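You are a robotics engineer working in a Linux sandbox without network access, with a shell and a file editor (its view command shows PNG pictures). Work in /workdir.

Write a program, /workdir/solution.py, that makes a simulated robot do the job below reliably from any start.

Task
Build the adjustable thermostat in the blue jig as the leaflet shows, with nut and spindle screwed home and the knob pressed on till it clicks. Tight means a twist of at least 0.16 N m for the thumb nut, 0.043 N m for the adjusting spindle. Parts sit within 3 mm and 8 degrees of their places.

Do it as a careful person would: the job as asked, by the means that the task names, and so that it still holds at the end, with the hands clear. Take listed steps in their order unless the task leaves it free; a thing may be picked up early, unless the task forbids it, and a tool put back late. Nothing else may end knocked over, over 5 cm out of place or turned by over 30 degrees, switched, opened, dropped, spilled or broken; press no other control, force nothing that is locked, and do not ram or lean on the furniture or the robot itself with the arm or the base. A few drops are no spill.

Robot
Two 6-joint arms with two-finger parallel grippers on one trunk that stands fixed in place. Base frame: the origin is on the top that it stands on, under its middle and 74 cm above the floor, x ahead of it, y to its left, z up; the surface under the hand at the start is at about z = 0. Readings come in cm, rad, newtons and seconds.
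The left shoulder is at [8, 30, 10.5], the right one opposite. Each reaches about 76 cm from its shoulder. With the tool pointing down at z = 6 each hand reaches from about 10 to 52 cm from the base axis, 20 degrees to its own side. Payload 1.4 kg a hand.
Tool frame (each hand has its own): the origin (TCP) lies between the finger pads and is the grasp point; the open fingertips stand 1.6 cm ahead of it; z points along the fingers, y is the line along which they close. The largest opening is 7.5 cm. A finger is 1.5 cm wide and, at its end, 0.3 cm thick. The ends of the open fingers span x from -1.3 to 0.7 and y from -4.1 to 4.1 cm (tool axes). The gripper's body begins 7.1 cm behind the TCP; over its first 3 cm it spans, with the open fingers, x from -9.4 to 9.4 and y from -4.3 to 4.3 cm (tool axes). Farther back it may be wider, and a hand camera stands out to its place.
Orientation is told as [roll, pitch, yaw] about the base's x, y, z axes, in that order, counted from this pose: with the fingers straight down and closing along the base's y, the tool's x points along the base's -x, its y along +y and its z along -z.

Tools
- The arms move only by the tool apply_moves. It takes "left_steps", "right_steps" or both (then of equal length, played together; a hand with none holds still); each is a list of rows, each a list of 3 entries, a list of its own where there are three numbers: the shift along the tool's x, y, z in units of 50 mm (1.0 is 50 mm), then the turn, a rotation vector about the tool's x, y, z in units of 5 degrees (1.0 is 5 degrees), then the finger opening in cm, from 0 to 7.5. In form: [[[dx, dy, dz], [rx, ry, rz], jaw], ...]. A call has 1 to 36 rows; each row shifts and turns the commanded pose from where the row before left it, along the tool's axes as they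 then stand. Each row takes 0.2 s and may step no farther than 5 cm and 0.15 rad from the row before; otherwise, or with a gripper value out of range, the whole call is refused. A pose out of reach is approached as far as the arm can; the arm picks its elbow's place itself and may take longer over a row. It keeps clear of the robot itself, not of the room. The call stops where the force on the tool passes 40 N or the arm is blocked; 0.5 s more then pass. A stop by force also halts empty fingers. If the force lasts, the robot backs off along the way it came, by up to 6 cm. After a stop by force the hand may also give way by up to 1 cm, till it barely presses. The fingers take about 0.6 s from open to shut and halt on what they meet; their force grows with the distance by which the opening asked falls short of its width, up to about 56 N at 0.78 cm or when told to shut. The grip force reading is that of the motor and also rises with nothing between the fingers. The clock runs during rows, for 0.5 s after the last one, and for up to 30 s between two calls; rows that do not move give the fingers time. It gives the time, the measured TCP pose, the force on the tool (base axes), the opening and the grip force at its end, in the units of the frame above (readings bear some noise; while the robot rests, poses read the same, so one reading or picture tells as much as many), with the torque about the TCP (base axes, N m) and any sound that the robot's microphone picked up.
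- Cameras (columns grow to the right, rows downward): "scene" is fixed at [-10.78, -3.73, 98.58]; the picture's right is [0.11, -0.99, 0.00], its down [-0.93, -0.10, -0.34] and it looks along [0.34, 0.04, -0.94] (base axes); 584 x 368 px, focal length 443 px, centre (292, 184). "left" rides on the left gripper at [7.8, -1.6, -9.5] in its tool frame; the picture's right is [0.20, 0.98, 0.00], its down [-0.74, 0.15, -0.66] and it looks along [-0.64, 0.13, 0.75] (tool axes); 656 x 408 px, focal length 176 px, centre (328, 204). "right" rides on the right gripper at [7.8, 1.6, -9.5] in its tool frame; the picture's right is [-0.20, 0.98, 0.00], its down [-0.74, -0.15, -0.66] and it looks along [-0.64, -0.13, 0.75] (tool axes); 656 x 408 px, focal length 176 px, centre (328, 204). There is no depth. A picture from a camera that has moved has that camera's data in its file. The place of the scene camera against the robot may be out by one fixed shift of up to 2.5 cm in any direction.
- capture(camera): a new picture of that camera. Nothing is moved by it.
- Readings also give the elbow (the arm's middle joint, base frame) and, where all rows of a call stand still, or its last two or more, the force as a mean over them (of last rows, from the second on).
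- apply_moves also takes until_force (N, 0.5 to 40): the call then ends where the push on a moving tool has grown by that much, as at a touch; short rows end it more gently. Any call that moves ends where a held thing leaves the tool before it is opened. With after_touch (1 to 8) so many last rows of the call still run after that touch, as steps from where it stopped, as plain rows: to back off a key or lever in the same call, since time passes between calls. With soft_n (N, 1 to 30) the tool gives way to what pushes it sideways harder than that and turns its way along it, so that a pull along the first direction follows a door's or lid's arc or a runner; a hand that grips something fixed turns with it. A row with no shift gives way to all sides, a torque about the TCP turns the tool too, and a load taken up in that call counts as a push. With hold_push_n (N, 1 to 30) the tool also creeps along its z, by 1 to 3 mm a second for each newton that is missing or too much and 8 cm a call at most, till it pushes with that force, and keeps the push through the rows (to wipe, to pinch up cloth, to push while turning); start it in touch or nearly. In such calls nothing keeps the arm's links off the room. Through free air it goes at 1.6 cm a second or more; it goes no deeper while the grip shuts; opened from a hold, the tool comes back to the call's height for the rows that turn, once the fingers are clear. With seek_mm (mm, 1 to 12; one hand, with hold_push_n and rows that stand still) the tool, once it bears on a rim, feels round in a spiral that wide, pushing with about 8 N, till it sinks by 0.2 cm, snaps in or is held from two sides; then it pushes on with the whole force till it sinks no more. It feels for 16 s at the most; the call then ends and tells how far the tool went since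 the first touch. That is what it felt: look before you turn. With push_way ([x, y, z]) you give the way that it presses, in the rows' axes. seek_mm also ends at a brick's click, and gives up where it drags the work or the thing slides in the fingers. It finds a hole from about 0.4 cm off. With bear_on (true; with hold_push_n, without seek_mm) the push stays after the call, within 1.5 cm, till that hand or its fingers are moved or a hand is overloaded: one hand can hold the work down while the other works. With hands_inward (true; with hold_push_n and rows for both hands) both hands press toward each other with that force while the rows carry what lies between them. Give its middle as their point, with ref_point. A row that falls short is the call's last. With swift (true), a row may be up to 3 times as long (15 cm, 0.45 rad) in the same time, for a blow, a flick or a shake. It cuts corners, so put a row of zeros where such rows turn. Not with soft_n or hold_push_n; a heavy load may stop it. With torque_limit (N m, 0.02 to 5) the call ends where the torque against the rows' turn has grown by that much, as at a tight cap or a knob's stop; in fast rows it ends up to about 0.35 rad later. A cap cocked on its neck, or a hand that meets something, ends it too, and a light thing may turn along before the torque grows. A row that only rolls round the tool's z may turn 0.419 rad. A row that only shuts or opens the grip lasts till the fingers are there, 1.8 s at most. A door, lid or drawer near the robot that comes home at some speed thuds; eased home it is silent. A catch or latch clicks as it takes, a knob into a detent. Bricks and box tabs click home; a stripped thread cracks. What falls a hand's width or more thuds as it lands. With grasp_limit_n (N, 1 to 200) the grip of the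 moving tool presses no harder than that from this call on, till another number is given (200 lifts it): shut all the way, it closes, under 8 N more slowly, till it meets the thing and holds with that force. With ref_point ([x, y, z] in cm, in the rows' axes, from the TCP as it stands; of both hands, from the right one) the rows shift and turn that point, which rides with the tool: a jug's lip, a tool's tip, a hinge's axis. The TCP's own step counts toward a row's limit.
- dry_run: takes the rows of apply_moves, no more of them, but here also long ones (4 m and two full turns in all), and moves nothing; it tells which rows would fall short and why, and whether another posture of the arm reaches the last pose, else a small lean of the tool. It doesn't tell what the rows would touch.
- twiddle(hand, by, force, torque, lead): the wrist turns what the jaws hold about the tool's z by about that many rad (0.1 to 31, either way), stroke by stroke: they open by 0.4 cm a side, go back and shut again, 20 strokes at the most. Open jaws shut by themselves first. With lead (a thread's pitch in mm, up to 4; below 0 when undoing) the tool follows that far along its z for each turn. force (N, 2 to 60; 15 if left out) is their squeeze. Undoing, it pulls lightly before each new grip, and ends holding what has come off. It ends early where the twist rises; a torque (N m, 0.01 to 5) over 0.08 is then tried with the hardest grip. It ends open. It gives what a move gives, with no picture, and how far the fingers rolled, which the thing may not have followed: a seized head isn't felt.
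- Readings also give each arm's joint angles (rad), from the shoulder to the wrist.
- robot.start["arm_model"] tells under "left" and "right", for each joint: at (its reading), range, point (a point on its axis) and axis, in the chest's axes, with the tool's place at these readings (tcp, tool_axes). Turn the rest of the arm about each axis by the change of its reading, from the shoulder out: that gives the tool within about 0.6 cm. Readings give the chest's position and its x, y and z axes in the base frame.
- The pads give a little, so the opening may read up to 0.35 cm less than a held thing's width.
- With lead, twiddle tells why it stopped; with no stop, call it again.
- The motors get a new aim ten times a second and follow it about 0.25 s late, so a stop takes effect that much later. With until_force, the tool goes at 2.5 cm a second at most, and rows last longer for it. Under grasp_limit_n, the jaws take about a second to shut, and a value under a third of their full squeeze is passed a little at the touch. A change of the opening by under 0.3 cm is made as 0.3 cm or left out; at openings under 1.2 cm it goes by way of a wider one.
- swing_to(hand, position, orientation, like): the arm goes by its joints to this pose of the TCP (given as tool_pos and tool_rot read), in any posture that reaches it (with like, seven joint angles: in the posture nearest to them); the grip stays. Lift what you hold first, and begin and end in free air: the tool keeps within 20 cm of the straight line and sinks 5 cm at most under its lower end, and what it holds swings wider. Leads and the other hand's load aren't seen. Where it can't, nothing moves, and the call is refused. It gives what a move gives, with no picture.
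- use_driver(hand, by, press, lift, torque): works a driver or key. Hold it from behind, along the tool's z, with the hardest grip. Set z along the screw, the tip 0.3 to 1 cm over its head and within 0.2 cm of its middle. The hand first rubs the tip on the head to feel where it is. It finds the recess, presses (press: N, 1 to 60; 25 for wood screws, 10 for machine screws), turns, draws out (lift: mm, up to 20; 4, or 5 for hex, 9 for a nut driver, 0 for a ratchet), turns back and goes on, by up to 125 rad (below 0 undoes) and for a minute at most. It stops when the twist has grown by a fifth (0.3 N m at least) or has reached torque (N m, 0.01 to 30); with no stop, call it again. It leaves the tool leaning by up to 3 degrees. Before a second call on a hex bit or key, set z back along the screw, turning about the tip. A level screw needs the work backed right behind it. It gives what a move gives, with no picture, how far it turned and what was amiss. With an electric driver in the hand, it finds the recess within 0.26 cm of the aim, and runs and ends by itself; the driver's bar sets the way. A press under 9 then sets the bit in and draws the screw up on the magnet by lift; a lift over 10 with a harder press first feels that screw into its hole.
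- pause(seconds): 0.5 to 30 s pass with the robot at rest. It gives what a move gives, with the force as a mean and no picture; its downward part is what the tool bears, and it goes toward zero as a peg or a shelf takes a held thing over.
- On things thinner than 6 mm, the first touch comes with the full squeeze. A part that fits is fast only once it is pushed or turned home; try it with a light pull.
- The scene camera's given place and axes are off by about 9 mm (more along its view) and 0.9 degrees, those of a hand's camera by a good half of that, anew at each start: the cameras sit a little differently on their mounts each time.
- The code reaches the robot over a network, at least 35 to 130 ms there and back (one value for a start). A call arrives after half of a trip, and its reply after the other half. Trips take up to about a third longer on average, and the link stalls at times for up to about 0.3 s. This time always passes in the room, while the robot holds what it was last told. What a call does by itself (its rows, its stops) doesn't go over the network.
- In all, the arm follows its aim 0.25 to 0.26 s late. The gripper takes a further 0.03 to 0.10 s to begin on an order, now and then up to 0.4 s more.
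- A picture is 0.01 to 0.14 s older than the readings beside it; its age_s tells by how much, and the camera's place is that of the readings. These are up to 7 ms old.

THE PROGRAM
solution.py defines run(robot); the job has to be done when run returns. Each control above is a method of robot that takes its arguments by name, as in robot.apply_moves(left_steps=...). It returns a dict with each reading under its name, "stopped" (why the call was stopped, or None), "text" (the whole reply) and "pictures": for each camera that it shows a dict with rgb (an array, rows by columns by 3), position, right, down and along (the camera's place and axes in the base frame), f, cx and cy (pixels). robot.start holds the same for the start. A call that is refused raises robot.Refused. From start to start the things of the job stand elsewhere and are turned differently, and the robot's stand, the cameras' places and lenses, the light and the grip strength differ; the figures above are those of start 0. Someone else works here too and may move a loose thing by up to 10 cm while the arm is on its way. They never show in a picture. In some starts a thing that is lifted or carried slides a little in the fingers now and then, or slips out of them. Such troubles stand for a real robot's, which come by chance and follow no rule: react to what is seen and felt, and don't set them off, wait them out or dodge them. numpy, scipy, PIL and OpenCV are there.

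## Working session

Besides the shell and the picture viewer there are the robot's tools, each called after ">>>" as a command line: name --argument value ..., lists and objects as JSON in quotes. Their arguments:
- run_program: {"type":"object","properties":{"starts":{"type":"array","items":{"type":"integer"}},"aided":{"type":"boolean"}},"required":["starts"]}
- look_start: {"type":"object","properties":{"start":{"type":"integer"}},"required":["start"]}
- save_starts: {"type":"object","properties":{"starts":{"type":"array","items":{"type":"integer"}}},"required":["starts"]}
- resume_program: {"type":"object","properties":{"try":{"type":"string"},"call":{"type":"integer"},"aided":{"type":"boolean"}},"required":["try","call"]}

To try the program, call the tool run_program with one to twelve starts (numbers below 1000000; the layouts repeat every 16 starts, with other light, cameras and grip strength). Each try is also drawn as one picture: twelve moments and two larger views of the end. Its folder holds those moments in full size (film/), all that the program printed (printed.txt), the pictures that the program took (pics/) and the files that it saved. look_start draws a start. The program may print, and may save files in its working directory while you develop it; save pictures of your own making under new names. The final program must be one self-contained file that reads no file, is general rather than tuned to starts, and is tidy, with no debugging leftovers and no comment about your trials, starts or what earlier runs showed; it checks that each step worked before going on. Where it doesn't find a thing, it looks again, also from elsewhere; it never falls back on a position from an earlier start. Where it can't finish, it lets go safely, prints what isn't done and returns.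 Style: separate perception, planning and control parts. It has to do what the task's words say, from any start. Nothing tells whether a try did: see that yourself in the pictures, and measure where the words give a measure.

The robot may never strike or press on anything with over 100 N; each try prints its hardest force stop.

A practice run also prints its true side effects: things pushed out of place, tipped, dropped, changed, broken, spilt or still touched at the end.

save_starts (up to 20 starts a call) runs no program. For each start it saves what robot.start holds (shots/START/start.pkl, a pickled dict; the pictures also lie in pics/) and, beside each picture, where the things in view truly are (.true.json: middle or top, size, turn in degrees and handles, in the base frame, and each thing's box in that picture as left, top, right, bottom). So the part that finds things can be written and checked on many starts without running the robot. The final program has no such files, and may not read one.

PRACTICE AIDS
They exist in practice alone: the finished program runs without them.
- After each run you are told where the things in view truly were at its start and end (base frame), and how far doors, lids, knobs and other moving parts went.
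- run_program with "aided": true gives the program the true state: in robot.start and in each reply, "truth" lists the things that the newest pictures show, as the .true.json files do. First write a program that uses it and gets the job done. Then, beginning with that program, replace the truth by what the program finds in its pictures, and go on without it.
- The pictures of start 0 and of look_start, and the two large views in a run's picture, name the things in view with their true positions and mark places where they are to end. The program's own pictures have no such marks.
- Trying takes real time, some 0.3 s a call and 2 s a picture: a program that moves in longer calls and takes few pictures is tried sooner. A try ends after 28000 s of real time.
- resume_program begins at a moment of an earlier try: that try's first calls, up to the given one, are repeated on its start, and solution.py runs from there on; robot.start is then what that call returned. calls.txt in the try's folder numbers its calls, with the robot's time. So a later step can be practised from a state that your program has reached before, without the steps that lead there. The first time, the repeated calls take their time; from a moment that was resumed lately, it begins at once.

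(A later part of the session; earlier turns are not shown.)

```bash
cd /workdir && cat src/d_find.py src/e_kinematics.py
```

```text
from c_fit import *
# =============================================================================
# Perception: finding things on the table
# =============================================================================

CELL = 0.5
CELLS = np.stack(np.meshgrid(np.arange(-6, 70, CELL), np.arange(-76, 76, CELL), indexing="ij"), -1)
SQUARE_ON = -np.pi / 2       # the yaw of something that faces the robot
FAR_EDGE = 54.0              # nothing farther ahead can be picked up


def at_level(places, level):
    return np.concatenate([places, np.broadcast_to(level, places.shape[:-1])[..., None]], -1)


def box_sum(layer, size):
    """For each cell, the sum over a box of this size around it."""
    cells = tuple(int(s / CELL) // 2 * 2 + 1 for s in size)
    return cv2.boxFilter(layer.astype(np.float32), -1, cells, normalize=False, borderType=cv2.BORDER_CONSTANT)


def distances_to(mask):
    return cv2.distanceTransform((~mask).astype(np.uint8), cv2.DIST_L2, 5) * CELL


def grown(mask, by):
    return distances_to(mask) <= by


def around(point, radius):
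    return np.linalg.norm(CELLS - point[:2], axis=-1) < radius


def at_cells(layer, points):
    """What the layer holds in the cells that these points lie over."""
    cells = np.clip(np.rint((points[..., :2] - CELLS[0, 0]) / CELL).astype(int), 0, np.array(layer.shape) - 1)
    return layer[cells[..., 0], cells[..., 1]]


def footprint(things):
    """The cells that the things stand on."""
    points, mask = at_level(CELLS, 0.1).reshape(-1, 3), np.zeros(CELLS.shape[:2], bool)
    for thing in things:
        mask |= thing.shape.distance(carry(inverse(thing.world), points), 0.1).reshape(mask.shape) < 0.1
    return mask


class Still(View):
    """A frozen view, made ready for searching; `scenery` is what is known to stand on the table."""
    COARSE = 4

    def __init__(self, view, scenery=()):
        self.__dict__.update(view.__dict__, tints=tint_maps(view.rgb, True))
        pixels = np.stack(np.meshgrid(*(np.arange(0, size, self.COARSE) + 1.5 for size in self.size)), -1)
        rays, kernel = self.rays(pixels.reshape(-1, 2)), np.ones((3, 3), np.uint8)
        robot, known = (np.minimum(first_hits(solids, self.camera.place, rays)[0], 1e3).reshape(pixels.shape[:2])
                        for solids in (self.solids, scenery))
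        self.ranges = np.where(cv2.erode(robot, kernel) < 1e3, -1.0, cv2.dilate(known, kernel))
        backed = cv2.resize(np.uint8(self.ranges < 1e3), self.size, interpolation=cv2.INTER_NEAREST)
        self.tints[..., LIGHT] += self.tints[..., DARK] // 4 * 3 * backed      # on a fixture, any grey stands out
        self.tints[..., BLACK] = cv2.dilate(self.tints[..., BLACK], kernel)
        self.blot_out(())

    def blot_out(self, parts):
        """Hides the parts that have been told, so that they are not mistaken for others."""
        mask = np.zeros(self.size[::-1], np.uint8)
        for part in parts:
            pixels, depth = self.project(carry(part.world, part.shape.edges[::3, :3]))
            if depth.min() > 1:
                cv2.fillConvexPoly(mask, cv2.convexHull(np.int32(np.rint(pixels))), 1)
        self.untold = cv2.dilate(mask, np.ones((3, 3), np.uint8)) == 0

    def sample(self, points, facing=UP):
        """The row and column of points on a surface, and the pixels per cm that each is seen with (0: hidden)."""
        pixels, depth = self.project(points)
        framed = self.holds(pixels) & (depth > 1)
        x, y = np.moveaxis(np.rint(pixels * framed[..., None]).astype(int), -1, 0)
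        towards = self.camera.place - points
        distance, height = np.linalg.norm(towards, axis=-1), np.maximum((towards * facing).sum(-1), 0)
        seen = framed & (distance < self.ranges[y // self.COARSE, x // self.COARSE] + 0.5) & (height > 0.4 * distance)
        return (y, x), seen * np.minimum(self.focal * np.sqrt(height / np.maximum(depth, 1) ** 3), 1.3 * self.focal / distance)


def tints_at(stills, points, tints=slice(None), facing=UP):
    """The tints that the stills show at these points, the sharpest counting most, and where they show any."""
    total, weights = 0, 0
    for still in stills:
        pixel, sharpness = still.sample(points, facing)
        weight = np.minimum(sharpness, 10.0) ** 3
        shown = still.tints[(*pixel, tints)]
        total, weights = total + (shown.T * (weight * still.untold[pixel]).T).T, weights + weight
    return (total.T / np.maximum(255 * weights.T, 1e-6)).T, weights > 0


def covered(stills, level):
    """How sure it is that something other than the table lies in each cell: every still that sees it says so."""
    bare, seen = np.zeros(CELLS.shape[:2]), np.zeros(CELLS.shape[:2], bool)
    for still in stills:
        pixel, sharpness = still.sample(at_level(CELLS, level))
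        dark, black, pale = np.moveaxis(still.tints[pixel][..., DARK:] / 255, -1, 0)
        bare = np.maximum(bare, (sharpness > 2) * (dark + black) * (1 - pale))
        seen |= sharpness > 2
    return seen * (1 - bare), seen


def find_fixtures(stills):
    """Rough poses of the jig, the board and the rack: patches of their colour with bare table around."""
    tints, seen = tints_at(stills, at_level(CELLS, 1.2))
    found = {}
    for name, paint in (("jig", "blue"), ("board", "green"), ("rack", "green")):
        size = np.ptp(SHAPES[name].box, axis=0)[:2]
        colour, table = tints[..., TINT_OF[paint]], tints[..., DARK] + tints[..., BLACK]
        inside = box_sum(colour, size) / (box_sum(seen, size) + 0.15 * size.prod() / CELL ** 2)
        border = box_sum(table, size + 5) - box_sum(table, size)
        score = inside * border / (box_sum(seen, size + 5) - box_sum(seen, size) + 20 / CELL ** 2)
        best = np.unravel_index(score.argmax(), score.shape)
        if score[best] > 0.2:
            found[name] = pose((*CELLS[best], 0), SQUARE_ON)
            tints[(np.abs(CELLS - CELLS[best]) < size[::-1] / 2 + 2).all(-1), TINT_OF[paint]] = 0
    return found


def find_leaflets(stills):
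    """The standing leaflets: long straight borders, facing the robot, between the table and a pale sheet."""
    pale, count = np.zeros((2, *CELLS.shape[:2]))
    for still in stills:
        pixel, sharpness = still.sample(at_level(CELLS, 0.0))
        pale, count = pale + (sharpness > 2) * still.tints[(*pixel, PALE)] / 255, count + (sharpness > 2)
    pale, seen = pale / np.maximum(count, 1), count > 0
    width, leaflets = SHAPES["leaflet"].box[1, 0] * 2, []
    along, across = np.arange(-90, 90, CELL), np.arange(20, 80, CELL)

    def turned(layer, yaw):
        """The layer in the axes of a leaflet with this yaw: rows lead away from the robot."""
        places = carry(pose(rotation=yaw), at_level(np.stack(np.meshgrid(along, across), -1), 0.0))
        return cv2.remap(layer.astype(np.float32), np.float32((places[..., :2] - CELLS[0, 0])[..., ::-1] / CELL), None,
                         cv2.INTER_LINEAR)
    while len(leaflets) < 3:
        best = (0.15,)
        for yaw in SQUARE_ON + np.radians(np.arange(-70, 71, 1.5)):
            sheet, table, known = (box_sum(turned(layer, yaw), (0, 2.5)) / 5 for layer in (pale, seen - pale, seen))
            border = np.roll(sheet, -3, 0) * np.roll(table, 3, 0)
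            score = box_sum(1.3 * border - 0.3 * np.roll(known, -3, 0), (width - 1, 0)) * CELL / width
            row, column = np.unravel_index(score.argmax(), score.shape)
            best = max(best, (score[row, column], yaw, along[column], across[row]))
        if len(best) == 1:
            break
        leaflets.append(Frame(pose(rotation=best[1]) @ pose((*best[2:], 0)), None, SHAPES["leaflet"], "leaflet"))
        pale, seen = (layer * ~grown(footprint(leaflets), 3.0) for layer in (pale, seen))
    return leaflets


def find_strangers(stills, things):
    """The cells in which something stands that is none of the known things."""
    tints = tints_at(stills, at_level(CELLS, 0.6))[0]
    filled = (tints[..., :LIGHT].sum(-1) > 0.4) | ((covered(stills, 0.4)[0] > 0.5) & (tints[..., LIGHT] > 0.4))
    filled &= ~grown(footprint(things), 1.3) & (CELLS[..., 0] < FAR_EDGE)
    return filled & (box_sum(filled, (2.0, 2.0)) * CELL ** 2 > 1.2)


# =============================================================================
# Perception: telling the parts
# =============================================================================

Guess = collections.namedtuple("Guess", "score where")
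BY_SIZE = ("bracket", "bridge", "bimetal", "copper", "brass", "spindle", "spacer", "ring", "nut", "knob", "washer", "tube", "pin")
CLARITY = {"knob": 0.75, "nut": 0.75}      # the share of their edges that show at best
POSSIBLE, LIKELY, SURE = 0.6, 0.97, 1.12      # scores of guesses
LEVELS = {"jig": (2.19,), "board": (BOARD_TOP, PEG_SEAT), "rack": (RACK_FLOOR, RAIL_TOP)}


def attitudes_of(name):
    return ["lying"] if name == "spindle" else ["upright"]


class Stencil:
    """Points on a part at rest over the origin and around it, the way they face, and the part's tints."""
    INNER = 24

    def __init__(self, name, attitude):
        shape, step, random = SHAPES[name], 0.05, np.random.default_rng(0)
        rest = pose(rotation=ATTITUDES[attitude])
        corners = carry(rest, np.vstack([shape.edges[:, :3], np.zeros(3)]))
        low, high = corners.min(0), corners.max(0)
        places = np.stack(np.meshgrid(*(np.arange(low[k] - 1, high[k] + 1, step) for k in (0, 1))), -1)
        eye = np.array([0, 0, 500.0])
        rays = unit(at_level(places, 0.0).reshape(-1, 3) - eye)
        distance, _, piece = first_hits([Frame(rest, None, shape)], eye, rays)
        solid = np.isfinite(distance).reshape(places.shape[:2])
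        depth, gap = (cv2.distanceTransform(np.uint8(mask), cv2.DIST_L2, 5).ravel() * step for mask in (solid, ~solid))
        inner = np.r_[depth.argmax(), random.choice(np.flatnonzero(depth > min(0.1, 0.6 * depth.max())), self.INNER - 1)]
        outer = random.choice(np.flatnonzero((gap > 0.35) & (gap < 0.6)), 20)
        tops = eye + rays[inner] * distance[inner, None]
        origin = np.r_[tops[0, :2], low[2]]
        self.rest, self.probes = pose(-origin) @ rest, 1
        self.points = np.vstack([tops, at_level(places.reshape(-1, 2)[outer], np.median(tops[:, 2]))]) - origin
        self.facing = np.tile(UP, (len(self.points), 1))
        self.tints = np.array([TINT_OF.get(shape.pieces[k].paint, BLACK) for k in piece[np.r_[inner, 20 * [inner[0]]]]])
        if name == "knob" and attitude != "lying":
            self._use_wall(shape.box[1, 0])

    def _use_wall(self, radius):
        """For a round part whose ends shine like the table."""
        count, inner = np.arange(len(self.points)), np.arange(len(self.points)) < self.INNER
        outward = np.c_[np.cos(2.4 * count), np.sin(2.4 * count), 0 * count]
        self.points = np.where(inner[:, None], radius * outward + np.outer(0.5 + count % 3 / 4, UP), (radius + 0.6) * outward)
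        self.facing, self.probes = np.where(inner[:, None], outward, unit(outward + UP)), 5

    def contrast(self, stills, poses, stride=1):
        """How much more the part's tints show in it than around it, with the stencil at each of these poses."""
        points, facing = carry_all(poses, self.points[::stride]), self.facing[::stride] @ np.swapaxes(poses[:, :3, :3], 1, 2)
        shown, seen = tints_at(stills, points, self.tints[::stride], facing)
        inner, outer = (((shown * seen)[:, some].sum(1) + guess) / (seen[:, some].sum(1) + 1)
                        for some, guess in ((slice(self.INNER // stride), 0.2), (slice(self.INNER // stride, None), 0.2)))
        return inner - outer


stencil = functools.cache(Stencil)


def resting_places(area, fixtures, fine):
    """Points of the area on the table and on the fixtures' ledges."""
    shifts = CELL * np.array([(0, 0), (0.5, 0), (0, 0.5), (0.5, 0.5)][:4 if fine else 1])
    layers = [(area & ~footprint(fixtures), 0.0)]
    for fixture in fixtures:
        for level in LEVELS[fixture.name]:
            ledge = footprint([fixture])
            if level == PEG_SEAT:
                pegs = carry(fixture.world, at_level(np.array(BOARD_PEGS), 0.0))[:, :2]
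                ledge &= np.linalg.norm(CELLS[:, :, None] - pegs, axis=-1).min(-1) < 1.4
            layers.append((area & ledge, level))
    return np.vstack([at_level(CELLS[mask] + shift, level) for mask, level in layers for shift in shifts])


def likely_poses(stills, name, attitude, places, count=20):
    """The poses at which the part's tints show in it and not around it, best first."""
    pattern = stencil(name, attitude)
    probes = slice(pattern.probes)
    shown = tints_at(stills, places[:, None] + pattern.points[probes], pattern.tints[probes], pattern.facing[probes])[0].max(1)
    places = places[np.argsort(-shown)[:min((shown > 0.08).sum(), 2000 * pattern.probes)]]
    period = 2 * np.pi if attitude == "lying" else np.pi / 12 if name in ROUND else np.pi / 2 if name == "tube" else 2 * np.pi
    yaws = np.arange(0, period - 0.01, np.pi / 12)
    place, yaw = np.indices((len(places), len(yaws))).reshape(2, -1)
    poses = np.array([pose(rotation=angle) for angle in yaws])[yaw]
    poses[:, :3, 3], yaws = places[place], yaws[yaw]
    for stride, keep in ((4, 1500), (1, 500)):
        contrast = pattern.contrast(stills, poses, stride)
        best = np.argsort(-contrast)[:min(keep, (contrast > 0.08).sum())]
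        poses, yaws = poses[best], yaws[best]
    found = []
    while len(poses) and len(found) < count:
        found.append(poses[0] @ pattern.rest)
        apart = np.abs(poses[:, :3, 3] - poses[0, :3, 3]) > [0.8, 0.8, 0.1]
        distinct = apart.any(1) | (np.abs(wrap(yaws - yaws[0], period)) > 0.6)
        poses, yaws = poses[distinct], yaws[distinct]
    return found


def appraise(stills, name, attitude, where, others):
    """Fits a part near this pose to the stills that show it best; edges and tints make up the score."""
    belief, pattern = Belief(), stencil(name, attitude)
    on_rails = abs(carry(where, carry(inverse(pattern.rest), np.zeros(3)))[2] - RAIL_TOP) < 0.01
    part = belief.reset(Frame(where, None, SHAPES[name], name), spread(0.0, 0.0))
    belief.widen(part, spread((0.33, 0.33, 0.02 + 0.1 * on_rails), (0.005 + 0.08 * on_rails,) * 2 + (0.12,)), np.eye(3))
    laid, inner = where @ inverse(pattern.rest), slice(pattern.INNER)
    sharpness = np.array([np.minimum(still.sample(carry(laid, pattern.points[inner]), pattern.facing[inner])[1], 12).mean()
                          for still in stills])
    views = [copy.copy(stills[k]) for k in np.argsort(-sharpness)[:4] if sharpness[k] > 0.55 * sharpness.max()]
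    if not views:
        return Guess(0.0, where)
    for view in views:
        view.camera = belief.reset(Frame(view.camera.world), spread(0.05, 0.003))
    fit = Fit(belief, [(view, [part]) for view in views], others)
    edges = min(fit.match(part) / CLARITY.get(name, 1.0), 1.0) * fit.seen(part) / (fit.seen(part) + 4)
    return Guess(edges + 0.5 * min(pattern.contrast(stills, (part.world @ inverse(pattern.rest))[None])[0], 0.85), part.world)


def is_alike(name, first, second):
    """Whether the part looks the same at both poses."""
    twist = twist_between(first, second)
    turned = tilt_of(inverse(first) @ second) if name in (*ROUND, "tube") else np.linalg.norm(twist[3:])
    return np.linalg.norm(twist[:3]) < 0.6 and turned < 0.4


def guess_part(stills, name, attitudes, places, others):
    """The distinct poses that a part may have, best first."""
    guesses = []
    for attitude in attitudes:
        for rank, where in enumerate(likely_poses(stills, name, attitude, places)):
            if rank > 5 and max(guess.score for guess in guesses) > SURE:
                break
            guesses.append(appraise(stills, name, attitude, where, others))
    guesses.sort(key=lambda guess: -guess.score)
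    return [guess for k, guess in enumerate(guesses) if not any(is_alike(name, guess.where, g.where) for g in guesses[:k])]
from c_fit import *
# =============================================================================
# Control: an arm's kinematics
# =============================================================================

def turns_about(axis, angles):
    """Rotation matrices about one axis, for an array of angles."""
    cross = np.cross(np.eye(3), axis)
    angles = np.asarray(angles)[..., None, None]
    return np.eye(3) + np.sin(angles) * cross + (1 - np.cos(angles)) * (cross @ cross)


class Kinematics:
    """Base yaw, three parallel pitch joints, wrist bend and wrist roll; all methods take arrays."""
    JOINTS = [0, 1, 3, 4, 5, 6]

    def __init__(self, model, chest):
        self.at, self.range, points, axes = (np.array(model[key], float)[self.JOINTS]
                                             for key in ("at", "range", "point", "axis"))
        self.points, self.axes = points + chest, unit(axes)
        self.tool = pose(np.add(model["tcp"], chest), Rotation.from_matrix(np.transpose(model["tool_axes"])).as_matrix())
        straight = self.at + np.arcsin(self.axes[5] @ self.axes[1]) * np.eye(6)[4]
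        self.points, self.axes = self.joints(straight)
        self.tool, self.at = self.tool_pose(straight), straight
        self.wrist = self.points[5] + self.axes[5] * ((self.points[4] - self.points[5]) @ self.axes[5])

    def links(self, q):
        """How each link is displaced from the reference posture."""
        q = np.asarray(q, float)
        result, total = [], np.eye(4)
        for j in range(6):
            step = np.zeros(q.shape[:-1] + (4, 4))
            step[..., :3, :3] = turns_about(self.axes[j], q[..., j] - self.at[j])
            step[..., :3, 3], step[..., 3, 3] = self.points[j] - step[..., :3, :3] @ self.points[j], 1
            total = total @ step
            result.append(total)
        return np.stack(result, -3)

    def tool_pose(self, q):
        return self.links(q)[..., 5, :, :] @ self.tool

    def joints(self, q):
        """A point on each joint's axis, and the axes."""
        links = self.links(q)
        turned = [np.einsum("...jab,jb->...ja", links[..., :3, :3], v) for v in (self.points, self.axes)]
        return turned[0] + links[..., :3, 3], turned[1]

    def jacobian(self, q, point):
        """Shift of a point on the tool, and its turn, for each joint's turn (base axes)."""
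        points, axes = self.joints(q)
        return np.c_[np.cross(axes, point - points), axes].T

    def solve(self, poses):
        """Joint angles for tool poses, and how far they stay from their limits (negative: beyond)."""
        displaced = poses @ inverse(self.tool)
        wrist = displaced[..., :3, :3] @ self.wrist + displaced[..., :3, 3] - self.points[0]
        outward = np.cross(self.axes[1], UP)
        yaw = np.arctan2(wrist @ np.cross(self.axes[0], outward), wrist @ outward)
        back = turns_about(self.axes[0], -yaw)
        basis = self.axes[[4, 1, 5]]
        m = basis @ back @ displaced[..., :3, :3] @ basis.T
        pitch = np.arctan2(m[..., 0, 2], m[..., 2, 2])
        bend, roll = np.arcsin(np.clip(-m[..., 1, 2], -1, 1)), np.arctan2(m[..., 1, 0], m[..., 1, 1])
        flat = UP + 1j * outward
        shoulder, elbow, knuckle = self.points[1:4] @ flat
        aim = ((back @ wrist[..., None])[..., 0] + self.points[0]) @ flat - shoulder
        aim = aim + np.exp(1j * pitch) * (knuckle - self.wrist @ flat)
        upper, lower = elbow - shoulder, knuckle - elbow
        cosine = (np.abs(aim) ** 2 - abs(upper) ** 2 - abs(lower) ** 2) / (2 * abs(upper * lower))
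        fold = np.arccos(np.clip(cosine, -1, 1)) - np.angle(lower / upper)
        lift = np.angle(aim / (upper + np.exp(1j * fold) * lower))
        q = self.at + np.stack([yaw, lift, fold, pitch - lift - fold, bend, roll], -1)
        margin = np.minimum(q - self.range[:, 0], self.range[:, 1] - q).min(-1)
        return q, np.minimum(margin, 0.93 - np.abs(cosine))
```

```bash
cd /workdir && cat src/f_arm.py src/g_scene.py
```

```text
from e_kinematics import *
# =============================================================================
# Control: moving the soft arms
# =============================================================================

# Friction holds each joint till its command lies some way off.  A command that goes past that
# dead zone for one row and comes back makes a fine step; a longer move is led by the drag.
DEAD_ZONE = np.array([11.0, 29.5, 21.4, 15.2, 18.0, 17.7]) * 1e-3
PULSE_GAIN = np.array([0.76, 0.89, 0.79, 0.59, 0.61, 0.6])
DRAG = np.array([8.5, 19.0, 13.0, 11.5, 13.0, 12.5]) * 1e-3
SAG = np.array([0.0, 2.5, 2.3, 0.0, 0.0, 0.0]) * 1e-3
SCATTER = np.array([2.5, 3.2, 2.8, 1.8, 1.8, 1.5]) * 1e-3
PLAY = np.array([3.3, 0.5, 0.5, 1.5, 2.4, 0.5]) * 1e-3
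STIFFNESS = np.array([80.0, 80.0, 80.0, 10.0, 10.0, 10.0])      # N m for each rad
JOINT_SETS = np.array(list(itertools.product((0, 1), repeat=6)))[1:]

# What parts the true arm from the readings: joint offsets, flex per N m, the base's shift and tilt.
USUAL_FAULTS = np.r_[np.zeros(9), 0.01, 0.01, 0.01, np.zeros(6)]
FAULT_SPREAD = np.r_[np.full(6, 0.028), 0, 0.002, 0.003, 0.006, 0.006, 0.006, np.full(3, 0.3), 0.018, 0.018, 0.005]
HAND_BALLS = np.array([(0, 0, 0, 2.6), (-1.2, 0, -2.5, 2.7), (-3, 0, -5, 3.4), (-4.4, 2, -8, 4.0), (-4.4, -2, -8, 4.0),
                       (-4.4, 0, -12.5, 4.3), (-4.4, 0, -16.6, 4.3), (8.4, 0, -10.4, 2.8), (3, 0, -13, 1.8)])
BALL_RADII = np.r_[HAND_BALLS[:, 3], 5.2, np.full(6, 4.0), np.full(5, 4.8), 7.0, 7.0]
OWN_BASE = slice(-7, None)
MAX_GAP = 7.5


class Setback(Exception):
    """A step did not work as planned."""


class Balk(Setback):
    """The robot would not go the way that it was told."""


@functools.cache
def hand_points(gap):
    """Points on the edges of a hand with its fingers so far apart (tool frame)."""
    fingers = [np.vstack([shape.edges[::4, :3], shape.pieces[0].corners]) + [0, side * gap / 2, 0]
               for shape, side in zip(FINGERS, (1, -1))]
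    return np.vstack(fingers + [SHAPES[name].edges[:, :3] for name in ("palm", "stalk")])


class Arm:
    """One arm: where its hand truly is, and how to bring it elsewhere."""

    def __init__(self, rig, side):
        start, self.belief = rig.robot.start, rig.belief
        self.rig, self.side = rig, side
        self.kinematics = Kinematics(start["arm_model"][side], start["chest position"])
        self.command = self._reading(start)
        self.q, self.jaw, self.load = self.kinematics.solve(self.command)[0], MAX_GAP, None
        self.dead_zone = np.array([DEAD_ZONE, DEAD_ZONE])
        self.faults = self.belief.reset(Numbers(USUAL_FAULTS), np.diag(FAULT_SPREAD ** 2))
        self.hand = self.belief.reset(Frame(self.hand_pose(self.q)), spread(0.1, 0.005))
        self.belief.mix(self.hand, 1.0, self.faults, self._fault_rates(self.q))
        mount = inverse(self.command) @ camera_pose(start["pictures"][side])
        self.camera = self.belief.reset(Frame(mount, self.hand), spread(0.4, 0.007))
        self.fingers = [Frame(np.eye(4), self.hand, shape, "finger") for shape in FINGERS]
        self.body = [Frame(np.eye(4), self.hand, SHAPES[name]) for name in ("palm", "stalk")]
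        self.links = [Frame(np.eye(4), None, SHAPES["link"]) for _ in range(2)]
        self.foot = Frame(pose(self.kinematics.points[0] * [1, 1, 0]), None, SHAPES["foot"])
        self.absorb(start)

    # ---- the true arm ----

    def _reading(self, reply):
        turned = Rotation.from_euler("xyz", reply[self.side + "_tool_rot"]).as_matrix()
        return pose(reply[self.side + "_tool_pos"], turned @ TOOL_DOWN)

    def _weight_torques(self, q):
        """What the weight of the links beyond each joint puts on it, in N m."""
        points, axes = self.kinematics.joints(q)
        hand = carry_all(self.kinematics.tool_pose(q), np.array([[-3.5, 0, -10.0]]))
        centres = np.concatenate([(points[..., 1:3, :] + points[..., 2:4, :]) / 2, points[..., 4:5, :], hand], -2)
        weights = np.array([0.12, 0.1, 0.05, 0.09]) * (np.arange(6)[:, None] < [2, 3, 4, 6])
        levers = weights @ centres - weights.sum(1)[:, None] * points
        return (np.cross(UP, levers) * axes).sum(-1)

    def _bend(self, q):
        return self.faults.local[:6] + self.faults.local[6:12] * self._weight_torques(q)

    def _base(self):
        foot = self.kinematics.points[0]
        return pose(foot + self.faults.local[12:15], self.faults.local[15:]) @ pose(-foot)

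    def _fault_rates(self, q):
        """The hand's twist for each unit of each fault."""
        tool = self.kinematics.tool_pose(q + self._bend(q))
        joints = self.kinematics.jacobian(q + self._bend(q), tool[:3, 3])
        joints = np.kron(np.eye(2), tool[:3, :3].T) @ joints
        return np.c_[joints, joints * self._weight_torques(q), twist_rates(pose(-self.kinematics.points[0]) @ tool)]

    def hand_pose(self, q):
        """Where the hand truly is at these joint readings."""
        return self._base() @ self.kinematics.tool_pose(q + self._bend(q))

    def posture(self, hand_poses):
        """Joint readings that put the hand there, and their margin to the joints' limits."""
        true, margin = self.kinematics.solve(inverse(self._base()) @ hand_poses)
        q, limits = true - self._bend(true), self.kinematics.range
        return q, np.minimum(margin, np.minimum(q - limits[:, 0], limits[:, 1] - q).min(-1))

    def balls(self, q):
        """Centres of balls of BALL_RADII that cover the whole arm."""
        points = self.kinematics.joints(q)[0]
        shares = np.linspace(0, 1, 6)[:, None]
        links = [points[..., j:j + 1, :] * (1 - shares) + points[..., j - 1:j, :] * shares for j in (3, 2)]
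        return np.concatenate([carry_all(self.hand_pose(q), HAND_BALLS[:, :3]), points[..., 4:5, :], links[0],
                               links[1][..., 1:, :], points[..., :1, :] - np.outer([0, 4], UP)], -2)

    @property
    def solids(self):
        return [*self.fingers, *self.body, *self.links, self.foot]

    def solids_at(self, hand):
        """The hand's solids and its load, were the hand at this pose."""
        riders = [*self.fingers, *self.body] + [self.load] * bool(self.load)
        return [Frame(hand @ rider.local, None, rider.shape) for rider in riders]

    def absorb(self, reply):
        """Follows a reading; the hand's own error fades as the posture changes."""
        q = self.kinematics.solve(self._reading(reply))[0]
        step = np.abs(q - self.q)
        keep = np.exp(-np.linalg.norm(step) / 0.25)
        residue, before = twist_between(self.hand_pose(self.q), self.hand.local), self._fault_rates(self.q)
        self.q, self.hand.local, rates = q, self.hand_pose(q), self._fault_rates(q)
        self.hand.nudge(keep * residue)
        self.belief.mix(self.hand, keep, self.faults, rates - keep * before)
        play = rates[:, :6] * np.minimum(0.7 * step, 1.3 * PLAY)
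        self.belief.widen(self.hand, (1 - keep ** 2) * spread(0.1, 0.005) + play @ play.T + spread(0.004, 0.0004))
        self.gap = max(reply[self.side + "_finger_gap"], 0.0)
        for finger, side in zip(self.fingers, (1, -1)):
            finger.local = pose((0, side * self.gap / 2, 0))
        points = self.kinematics.joints(q)[0]
        for link, start, end in zip(self.links, points[1:3], points[2:4]):
            link.local = pose(start, unit(np.cross(UP, end - start)) * np.arccos(unit(end - start)[2]))

    def view(self):
        return View(self.rig.call("capture", camera=self.side)["pictures"][self.side], self.camera)

    # ---- moves ----

    def _rows(self, postures):
        poses = [self.command, *self.kinematics.tool_pose(np.array(postures))]
        twists = [twist_between(a, b) for a, b in zip(poses, poses[1:])]
        return [[(t[:3] / 5).tolist(), (np.degrees(t[3:]) / 5).tolist(), float(self.jaw)] for t in twists]

    def _send(self, postures, **options):
        """Commands these joint angles, one row each."""
        for first in range(0, len(postures), 36):
            batch = postures[first:first + 36]
            reply = self.rig.move("apply_moves", **{self.side + "_steps": self._rows(batch)}, **options)
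            self.command = self.kinematics.tool_pose(batch[-1])
            if reply["stopped"]:
                self.relax()
                raise Setback(f"the {self.side} arm was stopped: {reply['stopped']}")
            if "short" in reply["text"]:
                self.relax()
                raise Balk(f"the {self.side} arm fell short")
        return reply

    def relax(self):
        """Sets the command to where the arm is, so that it presses on nothing."""
        here = self.kinematics.tool_pose(self.q - SAG)
        self.rig.move("swing_to", hand=self.side, position=here[:3, 3].tolist(),
                      orientation=Rotation.from_matrix(here[:3, :3] @ TOOL_DOWN).as_euler("xyz").tolist())
        self.command, self.dead_zone = here, np.array([DEAD_ZONE, DEAD_ZONE])

    def objection(self, postures):
        """What the robot itself has against going through these postures, if anything."""
        text = self.rig.call("dry_run", **{self.side + "_steps": self._rows(postures)})["text"]
        return text if "short" in text else ""

    def may_take(self, posture):
        """Whether the robot lets the arm take this posture, whatever it has against the way there."""
        return " 12 (" not in self.objection(np.linspace(self.q, posture, 13)[1:])

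    def glide(self, postures, pace=3.0):
        """Goes through the postures along straight lines in joint space, at most `pace` cm a row."""
        commands = []
        for start, end in zip([self.q, *postures], postures):
            line = self.kinematics.tool_pose(np.linspace(start, end, 9))
            length = np.linalg.norm(np.diff(line[:, :3, 3], axis=0), axis=1).max() * 8
            swing = np.linalg.norm(turn_of(np.swapaxes(line[:-1, :3, :3], 1, 2) @ line[1:, :3, :3]), axis=1).max() * 8
            count = int(1.25 * max(length / pace, swing / 0.1)) + 1
            shares = np.arange(1, count + 1) / count
            shares = shares - np.sin(2 * np.pi * shares) / (8 * np.pi)
            lead = DRAG * np.clip((end - start) / 0.002, -1, 1) - SAG
            commands += [start + share * (end - start) + lead for share in (*shares, 1.0)]
        self._send([*commands, commands[-1], postures[-1] - SAG])
        if len(commands) > 12:
            self.relax()

    def led(self, postures):
        """Commands that take the arm through closely spaced postures, one row each."""
        return postures + DRAG * np.clip(np.gradient(postures, axis=0) / 0.002, -1, 1) - SAG

    def yielding(self, postures, point, force):
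        """How far the joints give way in each posture under a downward push on the point."""
        return np.array([self.kinematics.jacobian(q, point)[2] * -force / 100 / STIFFNESS for q in postures])

    def trace(self, commands):
        """Follows the commands without a halt; gives the twist about the vertical at their end."""
        return self._send([*commands], swift=True)[self.side + "_wrist_torque"][2]

    def push(self, point, force, posture):
        """Bears down on a point with this force, which the joints yield about this posture."""
        now, goal = self.kinematics.solve(self.command)[0], posture + self.yielding([posture], point, force)[0] - SAG
        self._send([*np.linspace(now, goal, 5)[1:], goal, goal])

    def _pulse(self, step):
        start, ways = self.q, ((step > 0).astype(int), np.arange(6))
        self._send([start + np.sign(step) * self.dead_zone[ways] + step / PULSE_GAIN - SAG, start + step - SAG])
        lacking = np.clip(np.sign(step) * (start + step - self.q), -0.004, 0.004) / PULSE_GAIN
        self.dead_zone[ways] = np.clip(self.dead_zone[ways] + 0.3 * lacking, 0.6 * DEAD_ZONE, 1.45 * DEAD_ZONE)

    def _best_step(self, frame, axes, miss, tolerance):
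        """The joint step, by as few joints as will do, that is likeliest to end within the tolerance."""
        rates = np.kron(np.eye(2), axes.T) @ self.kinematics.jacobian(self.q, frame.place) / tolerance[:, None]
        used, lacking = rates * JOINT_SETS[:, None, :], miss / tolerance
        normal = np.swapaxes(used, 1, 2) @ used + np.diag(1e-4 * (rates ** 2).sum(0) + 1e-6)
        steps = np.linalg.solve(normal, (lacking @ used)[..., None])[..., 0]
        left = np.abs(steps @ rates.T - lacking)
        scatter = np.sqrt(JOINT_SETS * (SCATTER ** 2 + (0.08 * steps) ** 2) @ rates.T ** 2 + 0.02)
        chance = np.log(ndtr((1 - left) / scatter) - ndtr((-1 - left) / scatter) + 1e-30).sum(1)
        return steps[(chance - 0.25 * (left ** 2).sum(1)).argmax()]

    def settle(self, frame, goal, tolerance, tries=8):
        """Brings a frame that rides on the hand to the goal, within a tolerance in the goal's axes."""
        for _ in range(tries):
            miss = miss_of(frame, goal)
            if (np.abs(miss) < tolerance).all():
                return True
            step = self._best_step(frame, goal[:3, :3], miss, tolerance)
            if np.abs(step).max() < 0.025:
                self._pulse(step)
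            else:
                self.glide([self.q + step], pace=0.6)
        return bool((np.abs(miss_of(frame, goal)) < tolerance).all())

    def open(self, gap):
        self.jaw = min(gap, MAX_GAP)
        self._send([self.q - SAG])

    def shut(self, force):
        self.jaw = 0.0
        self._send([self.q - SAG] * 3, grasp_limit_n=force)


def miss_of(frame, goal):
    """The shift and turn, in the goal's axes, that the frame lacks."""
    return -twist_between(goal, frame.world)


class Rig:
    """The robot with both its arms, which follow every reading."""

    def __init__(self, robot, belief):
        self.robot, self.belief, self.sounds = robot, belief, []
        self.arms = [Arm(self, side) for side in ("left", "right")]

    def call(self, control, **arguments):
        try:
            reply = getattr(self.robot, control)(**arguments)
        except self.robot.Refused as refusal:
            raise Balk(f"the robot refused a move: {refusal}") from None
        if reply.get("heard"):
            self.sounds.append(str(reply["heard"]))
        return reply

    def move(self, control, **arguments):
        reply = self.call(control, **arguments)
        for arm in self.arms:
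            arm.absorb(reply)
        return reply

    def other(self, arm):
        return self.arms[1 - self.arms.index(arm)]
from f_arm import *
from d_find import *
# =============================================================================
# Perception: the scene
# =============================================================================

class Scene:
    """Everything that is known to be on the table, kept up to date from pictures."""

    def __init__(self, robot):
        self.belief = Belief()
        self.rig = Rig(robot, self.belief)
        self.fixtures, self.parts, self.leaflets = {}, [], []
        self.strangers = np.zeros(CELLS.shape[:2], bool)
        self.to_strangers = np.zeros(CELLS.shape[:2])      # till it has been seen, anything may stand anywhere
        self.trunk = Frame(np.eye(4), None, SHAPES["trunk"])

    @property
    def things(self):
        return [*self.fixtures.values(), *self.parts]

    @property
    def robot_solids(self):
        return [self.trunk] + [solid for arm in self.rig.arms for solid in arm.solids]

    def add_part(self, name, where):
        part = Frame(where, None, SHAPES[name], name)
        self.parts.append(part)
        self.rest(part, where, 0.2, 0.07)
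        if name not in (*ROUND, "tube", "bracket"):
            self.belief.widen(part, spread((0, 0, 0.03), (0.02, 0.02, 0)))
        return part

    def rest(self, part, where, shift, angle, parent=None):
        """Notes that the part lies level there, give or take so much sideways and about the vertical."""
        part.put(where, parent)
        spun = part.name in ROUND and tilt_of(where) < 0.5
        self.belief.reset(part, spread((shift, shift, 0.015), (0.004, 0.004, 1e-4 if spun else angle)), np.eye(3))

    # ---- following things ----

    def _fit(self, views):
        sightings = []
        for view in views:
            back = inverse(view.camera.world)
            near = [thing for thing in self.things for middle in [carry(back, thing.middle)]
                    if middle[2] > -thing.shape.radius and np.linalg.norm(middle) < 20 + 4 * thing.shape.radius]
            sightings.append((view, near or list(self.fixtures.values())))
        return Fit(self.belief, sightings, self.things + self.leaflets + self.robot_solids)

    def _refit(self, views, before, fit, suspects, doubt, witnesses):
        """Tries the fit anew with more doubt about the suspects, and keeps it if the witnesses show better."""
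        first = self.belief.snapshot()
        self.belief.restore(before)
        for frame in suspects:
            self.belief.widen(frame, doubt, frame.parent.world[:3, :3] if frame.parent else None)
        second = self._fit(views)
        if second.match(*witnesses) > fit.match(*witnesses) + 0.08:
            return second
        self.belief.restore(first)
        return fit

    def fit(self, views):
        """Brings the belief in line with these views of the present moment."""
        before, fixtures = self.belief.snapshot(), list(self.fixtures.values())
        fit = self._fit(views)
        astray = [contour.view.camera.parent for contour in fit.contours
                  for found, count in [contour.tally(fixtures)] if count > 50 and found < 0.65 * count]
        if astray:
            fit = self._refit(views, before, fit, astray, spread(0.4, 0.02), fixtures)
        for part in filter(None, (arm.load for arm in self.rig.arms)):
            if fit.seen(part) > 8 and self.shown(fit, part) < 0.65:
                fit = self._refit(views, before, fit, [part], spread((0.3, 0.02, 0.3), (0.03, 0.15, 0.03)), [part])
        return fit

    def look(self, *arms):
        return self.fit([arm.view() for arm in arms])

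    @staticmethod
    def shown(fit, part):
        return fit.match(part) / CLARITY.get(part.name, 1.0)

    def fit_fingers(self, arm):
        """Finds how the camera sits on its hand from the fingers' outline."""
        return Fit(self.belief, [(arm.view(), arm.fingers)], arm.body).match(*arm.fingers)

    # ---- finding things ----

    def keep_view(self, arm):
        """A frozen view whose camera stays in the belief, so that it can be fitted later."""
        view = arm.view().freeze(self.robot_solids)
        self.belief.reset(view.camera, spread(0.0, 0.0))
        self.belief.mix(view.camera, 0.0, arm.hand, twist_rates(arm.camera.local))
        self.belief.mix(view.camera, 1.0, arm.camera, np.eye(6))
        return view

    def still(self, arm):
        view = arm.view()
        self.fit([view])
        return Still(view.freeze(self.robot_solids), [*self.fixtures.values(), *self.leaflets])

    def find_scenery(self, views, least_match):
        """Finds the fixtures and the leaflets in kept views; the arms' faults come out with them."""
        fixtures = {name: Frame(np.eye(4), None, SHAPES[name], name) for name in LEVELS}
        for fixture in fixtures.values():
            self.belief.reset(fixture, spread((2, 2, 1e-3), (1e-4, 1e-4, 0.05)))
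        before = self.belief.snapshot()
        for _ in range(4):
            found = find_fixtures([Still(view) for view in views])
            if len(found) < len(fixtures):
                break
            self.belief.covariance = before[0].copy()
            for name, where in found.items():
                fixtures[name].put(where)
            fit = Fit(self.belief, [(view, list(fixtures.values())) for view in views])
            if min(fit.match(fixture) for fixture in fixtures.values()) > least_match:
                self.fixtures, self.leaflets = fixtures, find_leaflets([Still(view) for view in views])
                return True
        self.belief.restore(before)
        return False

    def identify(self, stills, name, attitudes, area, least_score):
        """Adds the part where the stills show it best; gives it, or None, and places that need a closer look."""
        for still in stills:
            still.blot_out(self.parts)
        places = resting_places(area, list(self.fixtures.values()), SHAPES[name].radius < 2)
        guesses = [Guess(score - 0.1 * at_cells(self.strangers, where[:3, 3]), where)
                   for score, where in guess_part(stills, name, attitudes, places, self.things + self.leaflets)]
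        guesses.sort(key=lambda guess: -guess.score)
        if not guesses or guesses[0].score < least_score:
            return None, [guess.where for guess in guesses[:2] if guess.score > POSSIBLE]
        best = guesses[0]
        rivals = [guess.where for guess in guesses[1:3] if guess.score > best.score - 0.12
                  and (name != "spacer" or np.linalg.norm(twist_between(guess.where, best.where)[:3]) < 2)]
        return self.add_part(name, best.where), [best.where, *rivals] if rivals or best.score < SURE else []

    def note_strangers(self, stills):
        for still in stills:
            still.blot_out(self.parts)
        self.strangers = find_strangers(stills, self.things + self.leaflets)
        self.to_strangers = distances_to(self.strangers)
```

```bash
cd /workdir && cat src/h_plan.py
```

```text
from g_scene import *
# =============================================================================
# Planning: grips, viewpoints and routes
# =============================================================================

Grip = collections.namedtuple("Grip", "hand width lean")
Transfer = collections.namedtuple("Transfer", "merit arm hold width goal")

ALONG, ACROSS, QUARTERS = (0, np.pi), (np.pi / 2, -np.pi / 2), np.arange(4) * np.pi / 2
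ANY_TURN = np.arange(24) * np.pi / 12
# Where the pads may meet each part: x, z, how far the fingertips reach past that, the width, the hand's yaws.
CONTACTS = {
    "bracket": [(STUD_X, 2.3, 0.8, 0.49, QUARTERS), (3.3, 2.1, 0.7, 1.2, ALONG), (3.3, 2.1, 0.7, 0.69, ACROSS)],
    "bimetal": [(x, 0.06, 0.3, 1.38 - 0.054 * x, ALONG) for x in (1.9, 2.2, 2.5)] + [(0.3, 0.06, 0.3, 1.8, ALONG)],
    "copper": [(x, 0.06, 0.28, 1.8, ALONG) for x in (0.0, 0.3, 0.55)],
    "brass": [(x, 0.06, 0.28, 1.8, ALONG) for x in (0.15, 0.4, 0.65)],
    "bridge": [(x, 0.1, 0.3, 1.8, ALONG) for x in (2.2, 2.5, 2.8, 3.1, 3.4)],
    "tube": [(0, 1.55, 0.5, 0.85, (0,))], "pin": [(0, 1.0, 0.33, 0.4, (0,))],
    "spacer": [(0, 0.42, 0.33, 2.21, (0,))], "ring": [(0, 0.25, 0.25, 2.42, (0,))],
    "washer": [(0, 0.09, 0.1, 1.41, (0,))], "nut": [(0, 0.9, 0.42, 2.4, (0,))],
    "knob": [(0, 0.9, 0.6, 2.56, (0,))], "spindle": [(0, 2.5, 0.42, 1.8, (0,))],
}
PAD_PLACE = {"nut": 0.0, "spindle": 0.0, "knob": 0.0, "pin": 0.4, "tube": 0.25}      # along the tool's x
PARKED = np.array([0.0, -0.5, 2.2, 0.05, np.pi / 2, 0.0])
LEANS = (0.0, 0.17, -0.17, 0.35, -0.35, 0.52, -0.52)
STEEP_LEANS = tuple(sign * np.pi / 36 * k for k in range(9, 15) for sign in (1, -1))
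FLAT_LEANS = tuple(sign * np.pi / 2 + lean for lean in LEANS for sign in (1, -1))
SPARE_GAP = 0.8       # how much wider than a part the fingers open
ROUTE_MARGIN = 1.5
STRANGER_HEIGHT = 9.5       # how tall things are taken to be that do not belong to the kit


def raised(poses, height):
    return pose(height * UP) @ poses


def turns_of(name):
    """The turns about its axis that leave a part as it was."""
    return ANY_TURN if name in ROUND else QUARTERS if name == "tube" else np.zeros(1)


def finger_room(points, gap):
    """How near points in the tool frame come to the fingers."""
    return min(shape.distance(points - [0, side * gap / 2, 0], 1.0).min(initial=1.0)
               for shape, side in zip(FINGERS, (1, -1)))


def in_sight(solids, eye, points):
    """Which of the points none of the solids hides from the eye."""
    return first_hits(solids, eye, unit(points - eye))[0] > np.linalg.norm(points - eye, axis=1) - 0.3


@functools.cache
def grips_for(name, leans):
    """Hand poses in the part's frame at which the fingers meet nothing but the contact."""
    grips = []
    for (x, z, bite, width, yaws), lean in itertools.product(CONTACTS[name], leans):
        to_low_corner = 0.0 if name == "spindle" else -0.35 * np.clip(lean / 0.3, -1, 1)
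        on_pad = np.clip(PAD_PLACE.get(name, 0.12) + to_low_corner, TIP_FAR + 0.25, TIP_NEAR - 0.32)
        for yaw in yaws:
            hand = pose((x, 0, z), turn(yaw * UP) @ turn((0, lean, 0)) @ TOOL_DOWN)
            hand = hand @ pose((-on_pad, 0, bite - TIP))
            if finger_room(carry(inverse(hand), SHAPES[name].edges[:, :3]), width + 0.1) > 0:
                grips.append(Grip(hand, width, lean))
    return grips


class Planner:
    """Finds postures and routes that keep the arms clear of the table, its things and each other."""

    def __init__(self, scene):
        self.scene, self.random = scene, np.random.default_rng(1)

    # ---- room ----

    def _gaps(self, points, things, within):
        """Each point's distance from the table and the things, up to a limit."""
        flat = points.reshape(-1, 3)
        beside, above = at_cells(self.scene.to_strangers, flat), flat[:, 2] - STRANGER_HEIGHT
        gaps = np.minimum(np.minimum(flat[:, 2], within), np.hypot(beside, np.maximum(above, 0)) - 0.5)
        tree = cKDTree(flat, balanced_tree=False, compact_nodes=False)
        for thing in things:
            near = tree.query_ball_point(thing.middle, thing.shape.radius + within)
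            if near:
                gaps[near] = np.minimum(gaps[near], thing.shape.distance(carry(inverse(thing.world), flat[near]), within))
        return gaps.reshape(points.shape[:-1])

    def _arm_room(self, arm, postures, company=None):
        """The room around the arm's links, with the other arm as it is or in each posture of `company`."""
        balls, other = arm.balls(postures), self.scene.rig.other(arm)
        hand, links = slice(len(HAND_BALLS) + 1), slice(len(HAND_BALLS), OWN_BASE.start)

        def apart(first, first_radii, second, second_radii):
            distance = np.linalg.norm(first[..., :, None, :] - second[..., None, :, :], axis=-1)
            return (distance - first_radii[:, None] - second_radii).min((-1, -2))
        return np.min([(self._gaps(balls[..., links, :], self.scene.leaflets, 8.0) - BALL_RADII[links]).min(-1),
                       (np.linalg.norm(balls[..., :2], axis=-1) - BALL_RADII).min(-1) - 4.0,
                       apart(balls[..., hand, :], BALL_RADII[hand], balls[..., OWN_BASE, :], BALL_RADII[OWN_BASE]),
                       *(apart(balls, BALL_RADII, other.balls(q), BALL_RADII) for q in company or [other.q])], axis=0)

    def _things(self, but=None):
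        held = [arm.load for arm in self.scene.rig.arms]
        return [thing for thing in self.scene.things + self.scene.leaflets if thing is not but and thing not in held]

    def room(self, arm, postures):
        """The room around the arm, its hand and its load in each posture."""
        points = hand_points(np.ceil(arm.gap * 2) / 2)[::2]
        if arm.load:
            points = np.vstack([points, carry(arm.load.local, arm.load.shape.edges[::12, :3])])
        gaps = self._gaps(carry_all(arm.hand_pose(postures), points), self._things(), 2 * ROUTE_MARGIN)
        return np.minimum(gaps.min(-1), self._arm_room(arm, postures))

    def _hand_room(self, hand, gap, things):
        """The room around a hand at work; parts of it that are far from the tips need more."""
        points = hand_points(round(gap, 1))
        outer = (self._gaps(carry(hand, points), things, 2.0) - 0.06 * (TIP - points[:, 2])).min()
        near = [carry(inverse(hand) @ thing.world, thing.shape.edges[::2, :3]) for thing in things
                if np.linalg.norm(thing.middle - hand[:3, 3]) < thing.shape.radius + 7]
        return min(outer, finger_room(np.vstack(near), gap)) if near else outer

    # ---- grips ----

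    @staticmethod
    def _is_allowed(arm, hand):
        """Whether the robot lets the hand work there, with some play towards the arm's own foot."""
        nearer = pose(0.8 * unit((arm.foot.place - hand[:3, 3]) * [1, 1, 0]) - 0.4 * UP) @ hand
        return arm.may_take(arm.posture(nearer)[0])

    def stance(self, arm, grip, part, places, rise):
        """The best of the part's poses to work at with this grip, as (merit, pose), or None."""
        hands, things, best = places @ grip.hand, self._things(part), None
        postures, margins = arm.posture(np.array([hands, raised(hands, rise)]))
        level = np.abs(hands[:, 2, 1]) < 0.1 + (tilt_of(places[0]) < 1)
        usable = np.flatnonzero((margins.min(0) > 0.045) & level & (hands[:, 2, 2] < -0.3))
        if not len(usable):
            return None
        room = self._arm_room(arm, postures, [PARKED]).min(0)
        ease = np.minimum(margins.min(0), 0.3) - 0.04 * np.abs(postures[0, :, 5]) + 0.08 * np.minimum(room - 4.0, 0)
        for k in sorted(usable, key=lambda k: -ease[k]):
            if room[k] < -2.5 or (best and ease[k] + 0.8 < best[0] + 0.02):
                continue
            touching, hovering = (self._hand_room(raised(hands[k], lift), grip.width + SPARE_GAP, things)
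                                  for lift in (0.0, 0.5))
            sights = carry(places[k], part.shape.edges[::8, :3])
            seen = in_sight(things, carry(hands[k], arm.camera.local[:3, 3]), sights).mean()
            merit = ease[k] + 1.5 * min(touching, 0.2) + min(hovering, 0.5) - 0.5 * (1 - seen)
            if touching > -0.09 and hovering > 0.12 and (best is None or merit > best[0]):
                if room[k] > 5.5 or self._is_allowed(arm, hands[k]):
                    best = (merit, places[k])
        return best

    def transfer(self, part, start, goal, rise):
        """The best way to take the part from its start to the goal in one grip, or None."""
        turns = np.array([pose(rotation=angle) for angle in turns_of(part.name)])
        lying = sum(tilt_of(where) > 1 for where in (start, goal))
        leans, best = (LEANS, STEEP_LEANS, FLAT_LEANS)[lying], None
        for grip, arm in itertools.product(grips_for(part.name, leans), self.scene.rig.arms):
            awkward = 0.8 * abs(abs(grip.lean) - lying * np.pi / 4)
            if best and 2.2 - awkward < best.merit:
                continue
            pick = self.stance(arm, grip, part, start @ turns, 2.0)
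            place = pick and self.stance(arm, grip, part, goal @ turns, rise)
            if place and (best is None or pick[0] + place[0] - awkward > best.merit):
                spin = inverse(start) @ pick[1]
                best = Transfer(pick[0] + place[0] - awkward, arm, spin @ grip.hand, grip.width, place[1] @ inverse(spin))
        return best

    def free_spots(self, part, attitude, near):
        """Poses of the part on the open table, roughly in the order of their distance from a point."""
        rest = stencil(part.name, attitude).rest
        rest = pose(-carry(rest, part.shape.middle) * [1, 1, 0]) @ rest
        taken = footprint([*self._things(part), self.scene.trunk]) | (self.scene.to_strangers < 3)
        cells = CELLS[~grown(taken, part.shape.radius + 2.5) & (CELLS[..., 0] > 10) & (CELLS[..., 0] < 45)]
        order = np.argsort(np.linalg.norm(cells - near[:2], axis=1) * self.random.uniform(1, 4, len(cells)))
        return (pose((*cell, 0), self.random.uniform(-np.pi, np.pi)) @ rest for cell in cells[order[:40]])

    def relay(self, part, goal, rise):
        """A transfer to a spot on the table from which a second one reaches the goal, or None."""
        attitude, options = "lying" if tilt_of(part.world) > 1 else "upright", []
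        for spot in self.free_spots(part, attitude, (2 * goal[:3, 3] + part.place) / 3):
            second = self.transfer(part, spot, goal, rise)
            first = second and self.transfer(part, part.world, spot, 2.0)
            if first:
                options.append((first.merit + 2 * second.merit, first))
            if len(options) > 2:
                break
        return max(options, key=lambda option: option[0])[1] if options else None

    def stroke(self, hand):
        """The arm that can best roll round this upright hand's axis, and the hand's turns in a clockwise stroke."""
        options = []
        for arm in self.scene.rig.arms:
            outward = hand[:2, 3] - arm.foot.place[:2]
            angles = yaw_of(hand @ pose(rotation=TOOL_DOWN)) - np.arctan2(*outward[::-1]) + np.linspace(-1.9, 1.9, 17)
            turns = np.array([pose(rotation=angle) for angle in angles])
            margins = arm.posture(np.array([hand @ turns, raised(hand @ turns, 1.0)]))[1].min(0)
            options.append((np.minimum(margins, 0.3).sum() - 10 * (margins.min() < 0.04), arm, turns))
        return max(options, key=lambda option: option[0])[1:]

    # ---- viewpoints ----

    def viewpoint(self, arm, sights, distances, elevations, merit=None, company=()):
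        """A route to a posture from which the arm's camera sees these points well, or None.

        `company` are poses that the other hand is going to take meanwhile."""
        count, uniform, target, other = 12000, self.random.uniform, sights.mean(0), self.scene.rig.other(arm)
        azimuth, elevation = uniform(-np.pi, np.pi, count), uniform(*elevations, count)
        towards = np.c_[np.cos(elevation) * np.cos(azimuth), np.cos(elevation) * np.sin(azimuth), np.sin(elevation)]
        eyes = target + towards * uniform(*distances, count)[:, None]
        leans = Rotation.from_rotvec(self.random.normal(0, 0.45, (count, 3)) * [1, 1, 0]).as_matrix()
        cameras = np.tile(np.eye(4), (count, 1, 1))
        cameras[:, :3, :3] = leans @ turns_about(UP, uniform(-np.pi, np.pi, count)) @ TOOL_DOWN @ arm.camera.local[:3, :3]
        cameras[:, :3, 3] = eyes
        x, y, depth = np.einsum("na,nab->bn", target - eyes, cameras[:, :3, :3])
        postures, margins = arm.posture(cameras @ inverse(arm.camera.local))
        framed = (np.abs(x) < 1.2 * depth) & (np.abs(y) < 0.75 * depth)
        past_hand = (y < -0.4 * depth) | (np.abs(x) > (0.75 + 0.04 * arm.gap) * depth + 0.55 * y)
        usable = np.flatnonzero(framed & past_hand & (margins > 0.06))
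        worth = -0.05 * np.linalg.norm(eyes - target, axis=1) - 0.03 * depth - 0.08 * np.abs(postures - arm.q).max(1)
        worth = worth + (merit(towards) if merit else 0)
        theirs = [other.q] + [other.posture(hand)[0] for hand in company]
        usable = usable[self._arm_room(arm, postures[usable], theirs) > ROUTE_MARGIN]
        usable = usable[np.argsort(-worth[usable])[:400]]
        usable = usable[self.room(arm, postures[usable]) > ROUTE_MARGIN][:60] if len(usable) else usable
        standing = self._things() + [self.scene.trunk, *other.links, other.foot]
        moments = [standing + other.solids_at(hand) for hand in company or [other.hand.world]]
        for k in usable:
            local, own = carry(inverse(cameras[k]), sights), arm.solids_at(cameras[k] @ inverse(arm.camera.local))
            shown = (np.abs(local[:, :2]) < [1.6, 1.0] * local[:, 2:]).all(1) & in_sight(own, eyes[k], sights)
            worth[k] += 3.0 * np.mean([shown & in_sight(solids, eyes[k], sights) for solids in moments])
        for k in usable[np.argsort(-worth[usable])[:8]]:
            if "no clear posture" not in arm.objection(postures[k:k + 1]):
                route = self.route(arm, postures[k], 15)
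                if route:
                    return route
        return None

    # ---- routes ----

    def _is_clear(self, arm, stations, margin):
        legs = [np.linspace(a, b, int(np.abs(b - a) @ [45, 45, 35, 25, 20, 12] / 2.0) + 2) for a, b in zip(stations, stations[1:])]
        postures = np.vstack(legs)
        tips = arm.hand_pose(postures)[:, :3, 3]
        room, needed = self.room(arm, postures), margin
        for end in (0, -1):
            spare = min(0.7 * room[end], room[end] - 0.1) - 0.3 * (ROUTE_MARGIN - margin)
            needed = np.minimum(needed, spare + 0.1 * margin * np.linalg.norm(tips - tips[end], axis=1))
        return (room >= needed).all() and not arm.objection(postures[np.linspace(1, len(postures) - 1, 24).astype(int)])

    def route(self, arm, goal, tries=150, margin=ROUTE_MARGIN):
        """Postures that lead the arm to the goal posture: straight, over the top, or by a random way."""
        start, back, limits = arm.q, -np.eye(6)[1], arm.kinematics.range
        ways = [[start + back * lift] * (lift > 0) + [goal + back * sink] * (sink > 0)
                for lift, sink in itertools.product((0, 0.12, 0.25, 0.45), repeat=2)]
        ways.sort(key=lambda way: np.linalg.norm(np.diff([start, *way, goal], axis=0), axis=1).sum())
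        for size in np.linspace(0.15, 0.7, tries):
            lift, sink = self.random.choice((0.1, 0.25), 2)
            between = (start + goal) / 2 + back * 0.4 + self.random.normal(0, size, 6)
            ways.append([start + back * lift, np.clip(between, limits[:, 0] + 0.15, limits[:, 1] - 0.15), goal + back * sink])
        for way in ways:
            route = [*(np.clip(q, limits[:, 0] + 0.05, limits[:, 1] - 0.05) for q in way), goal]
            if self._is_clear(arm, [start, *route], margin):
                return route
        return None
```

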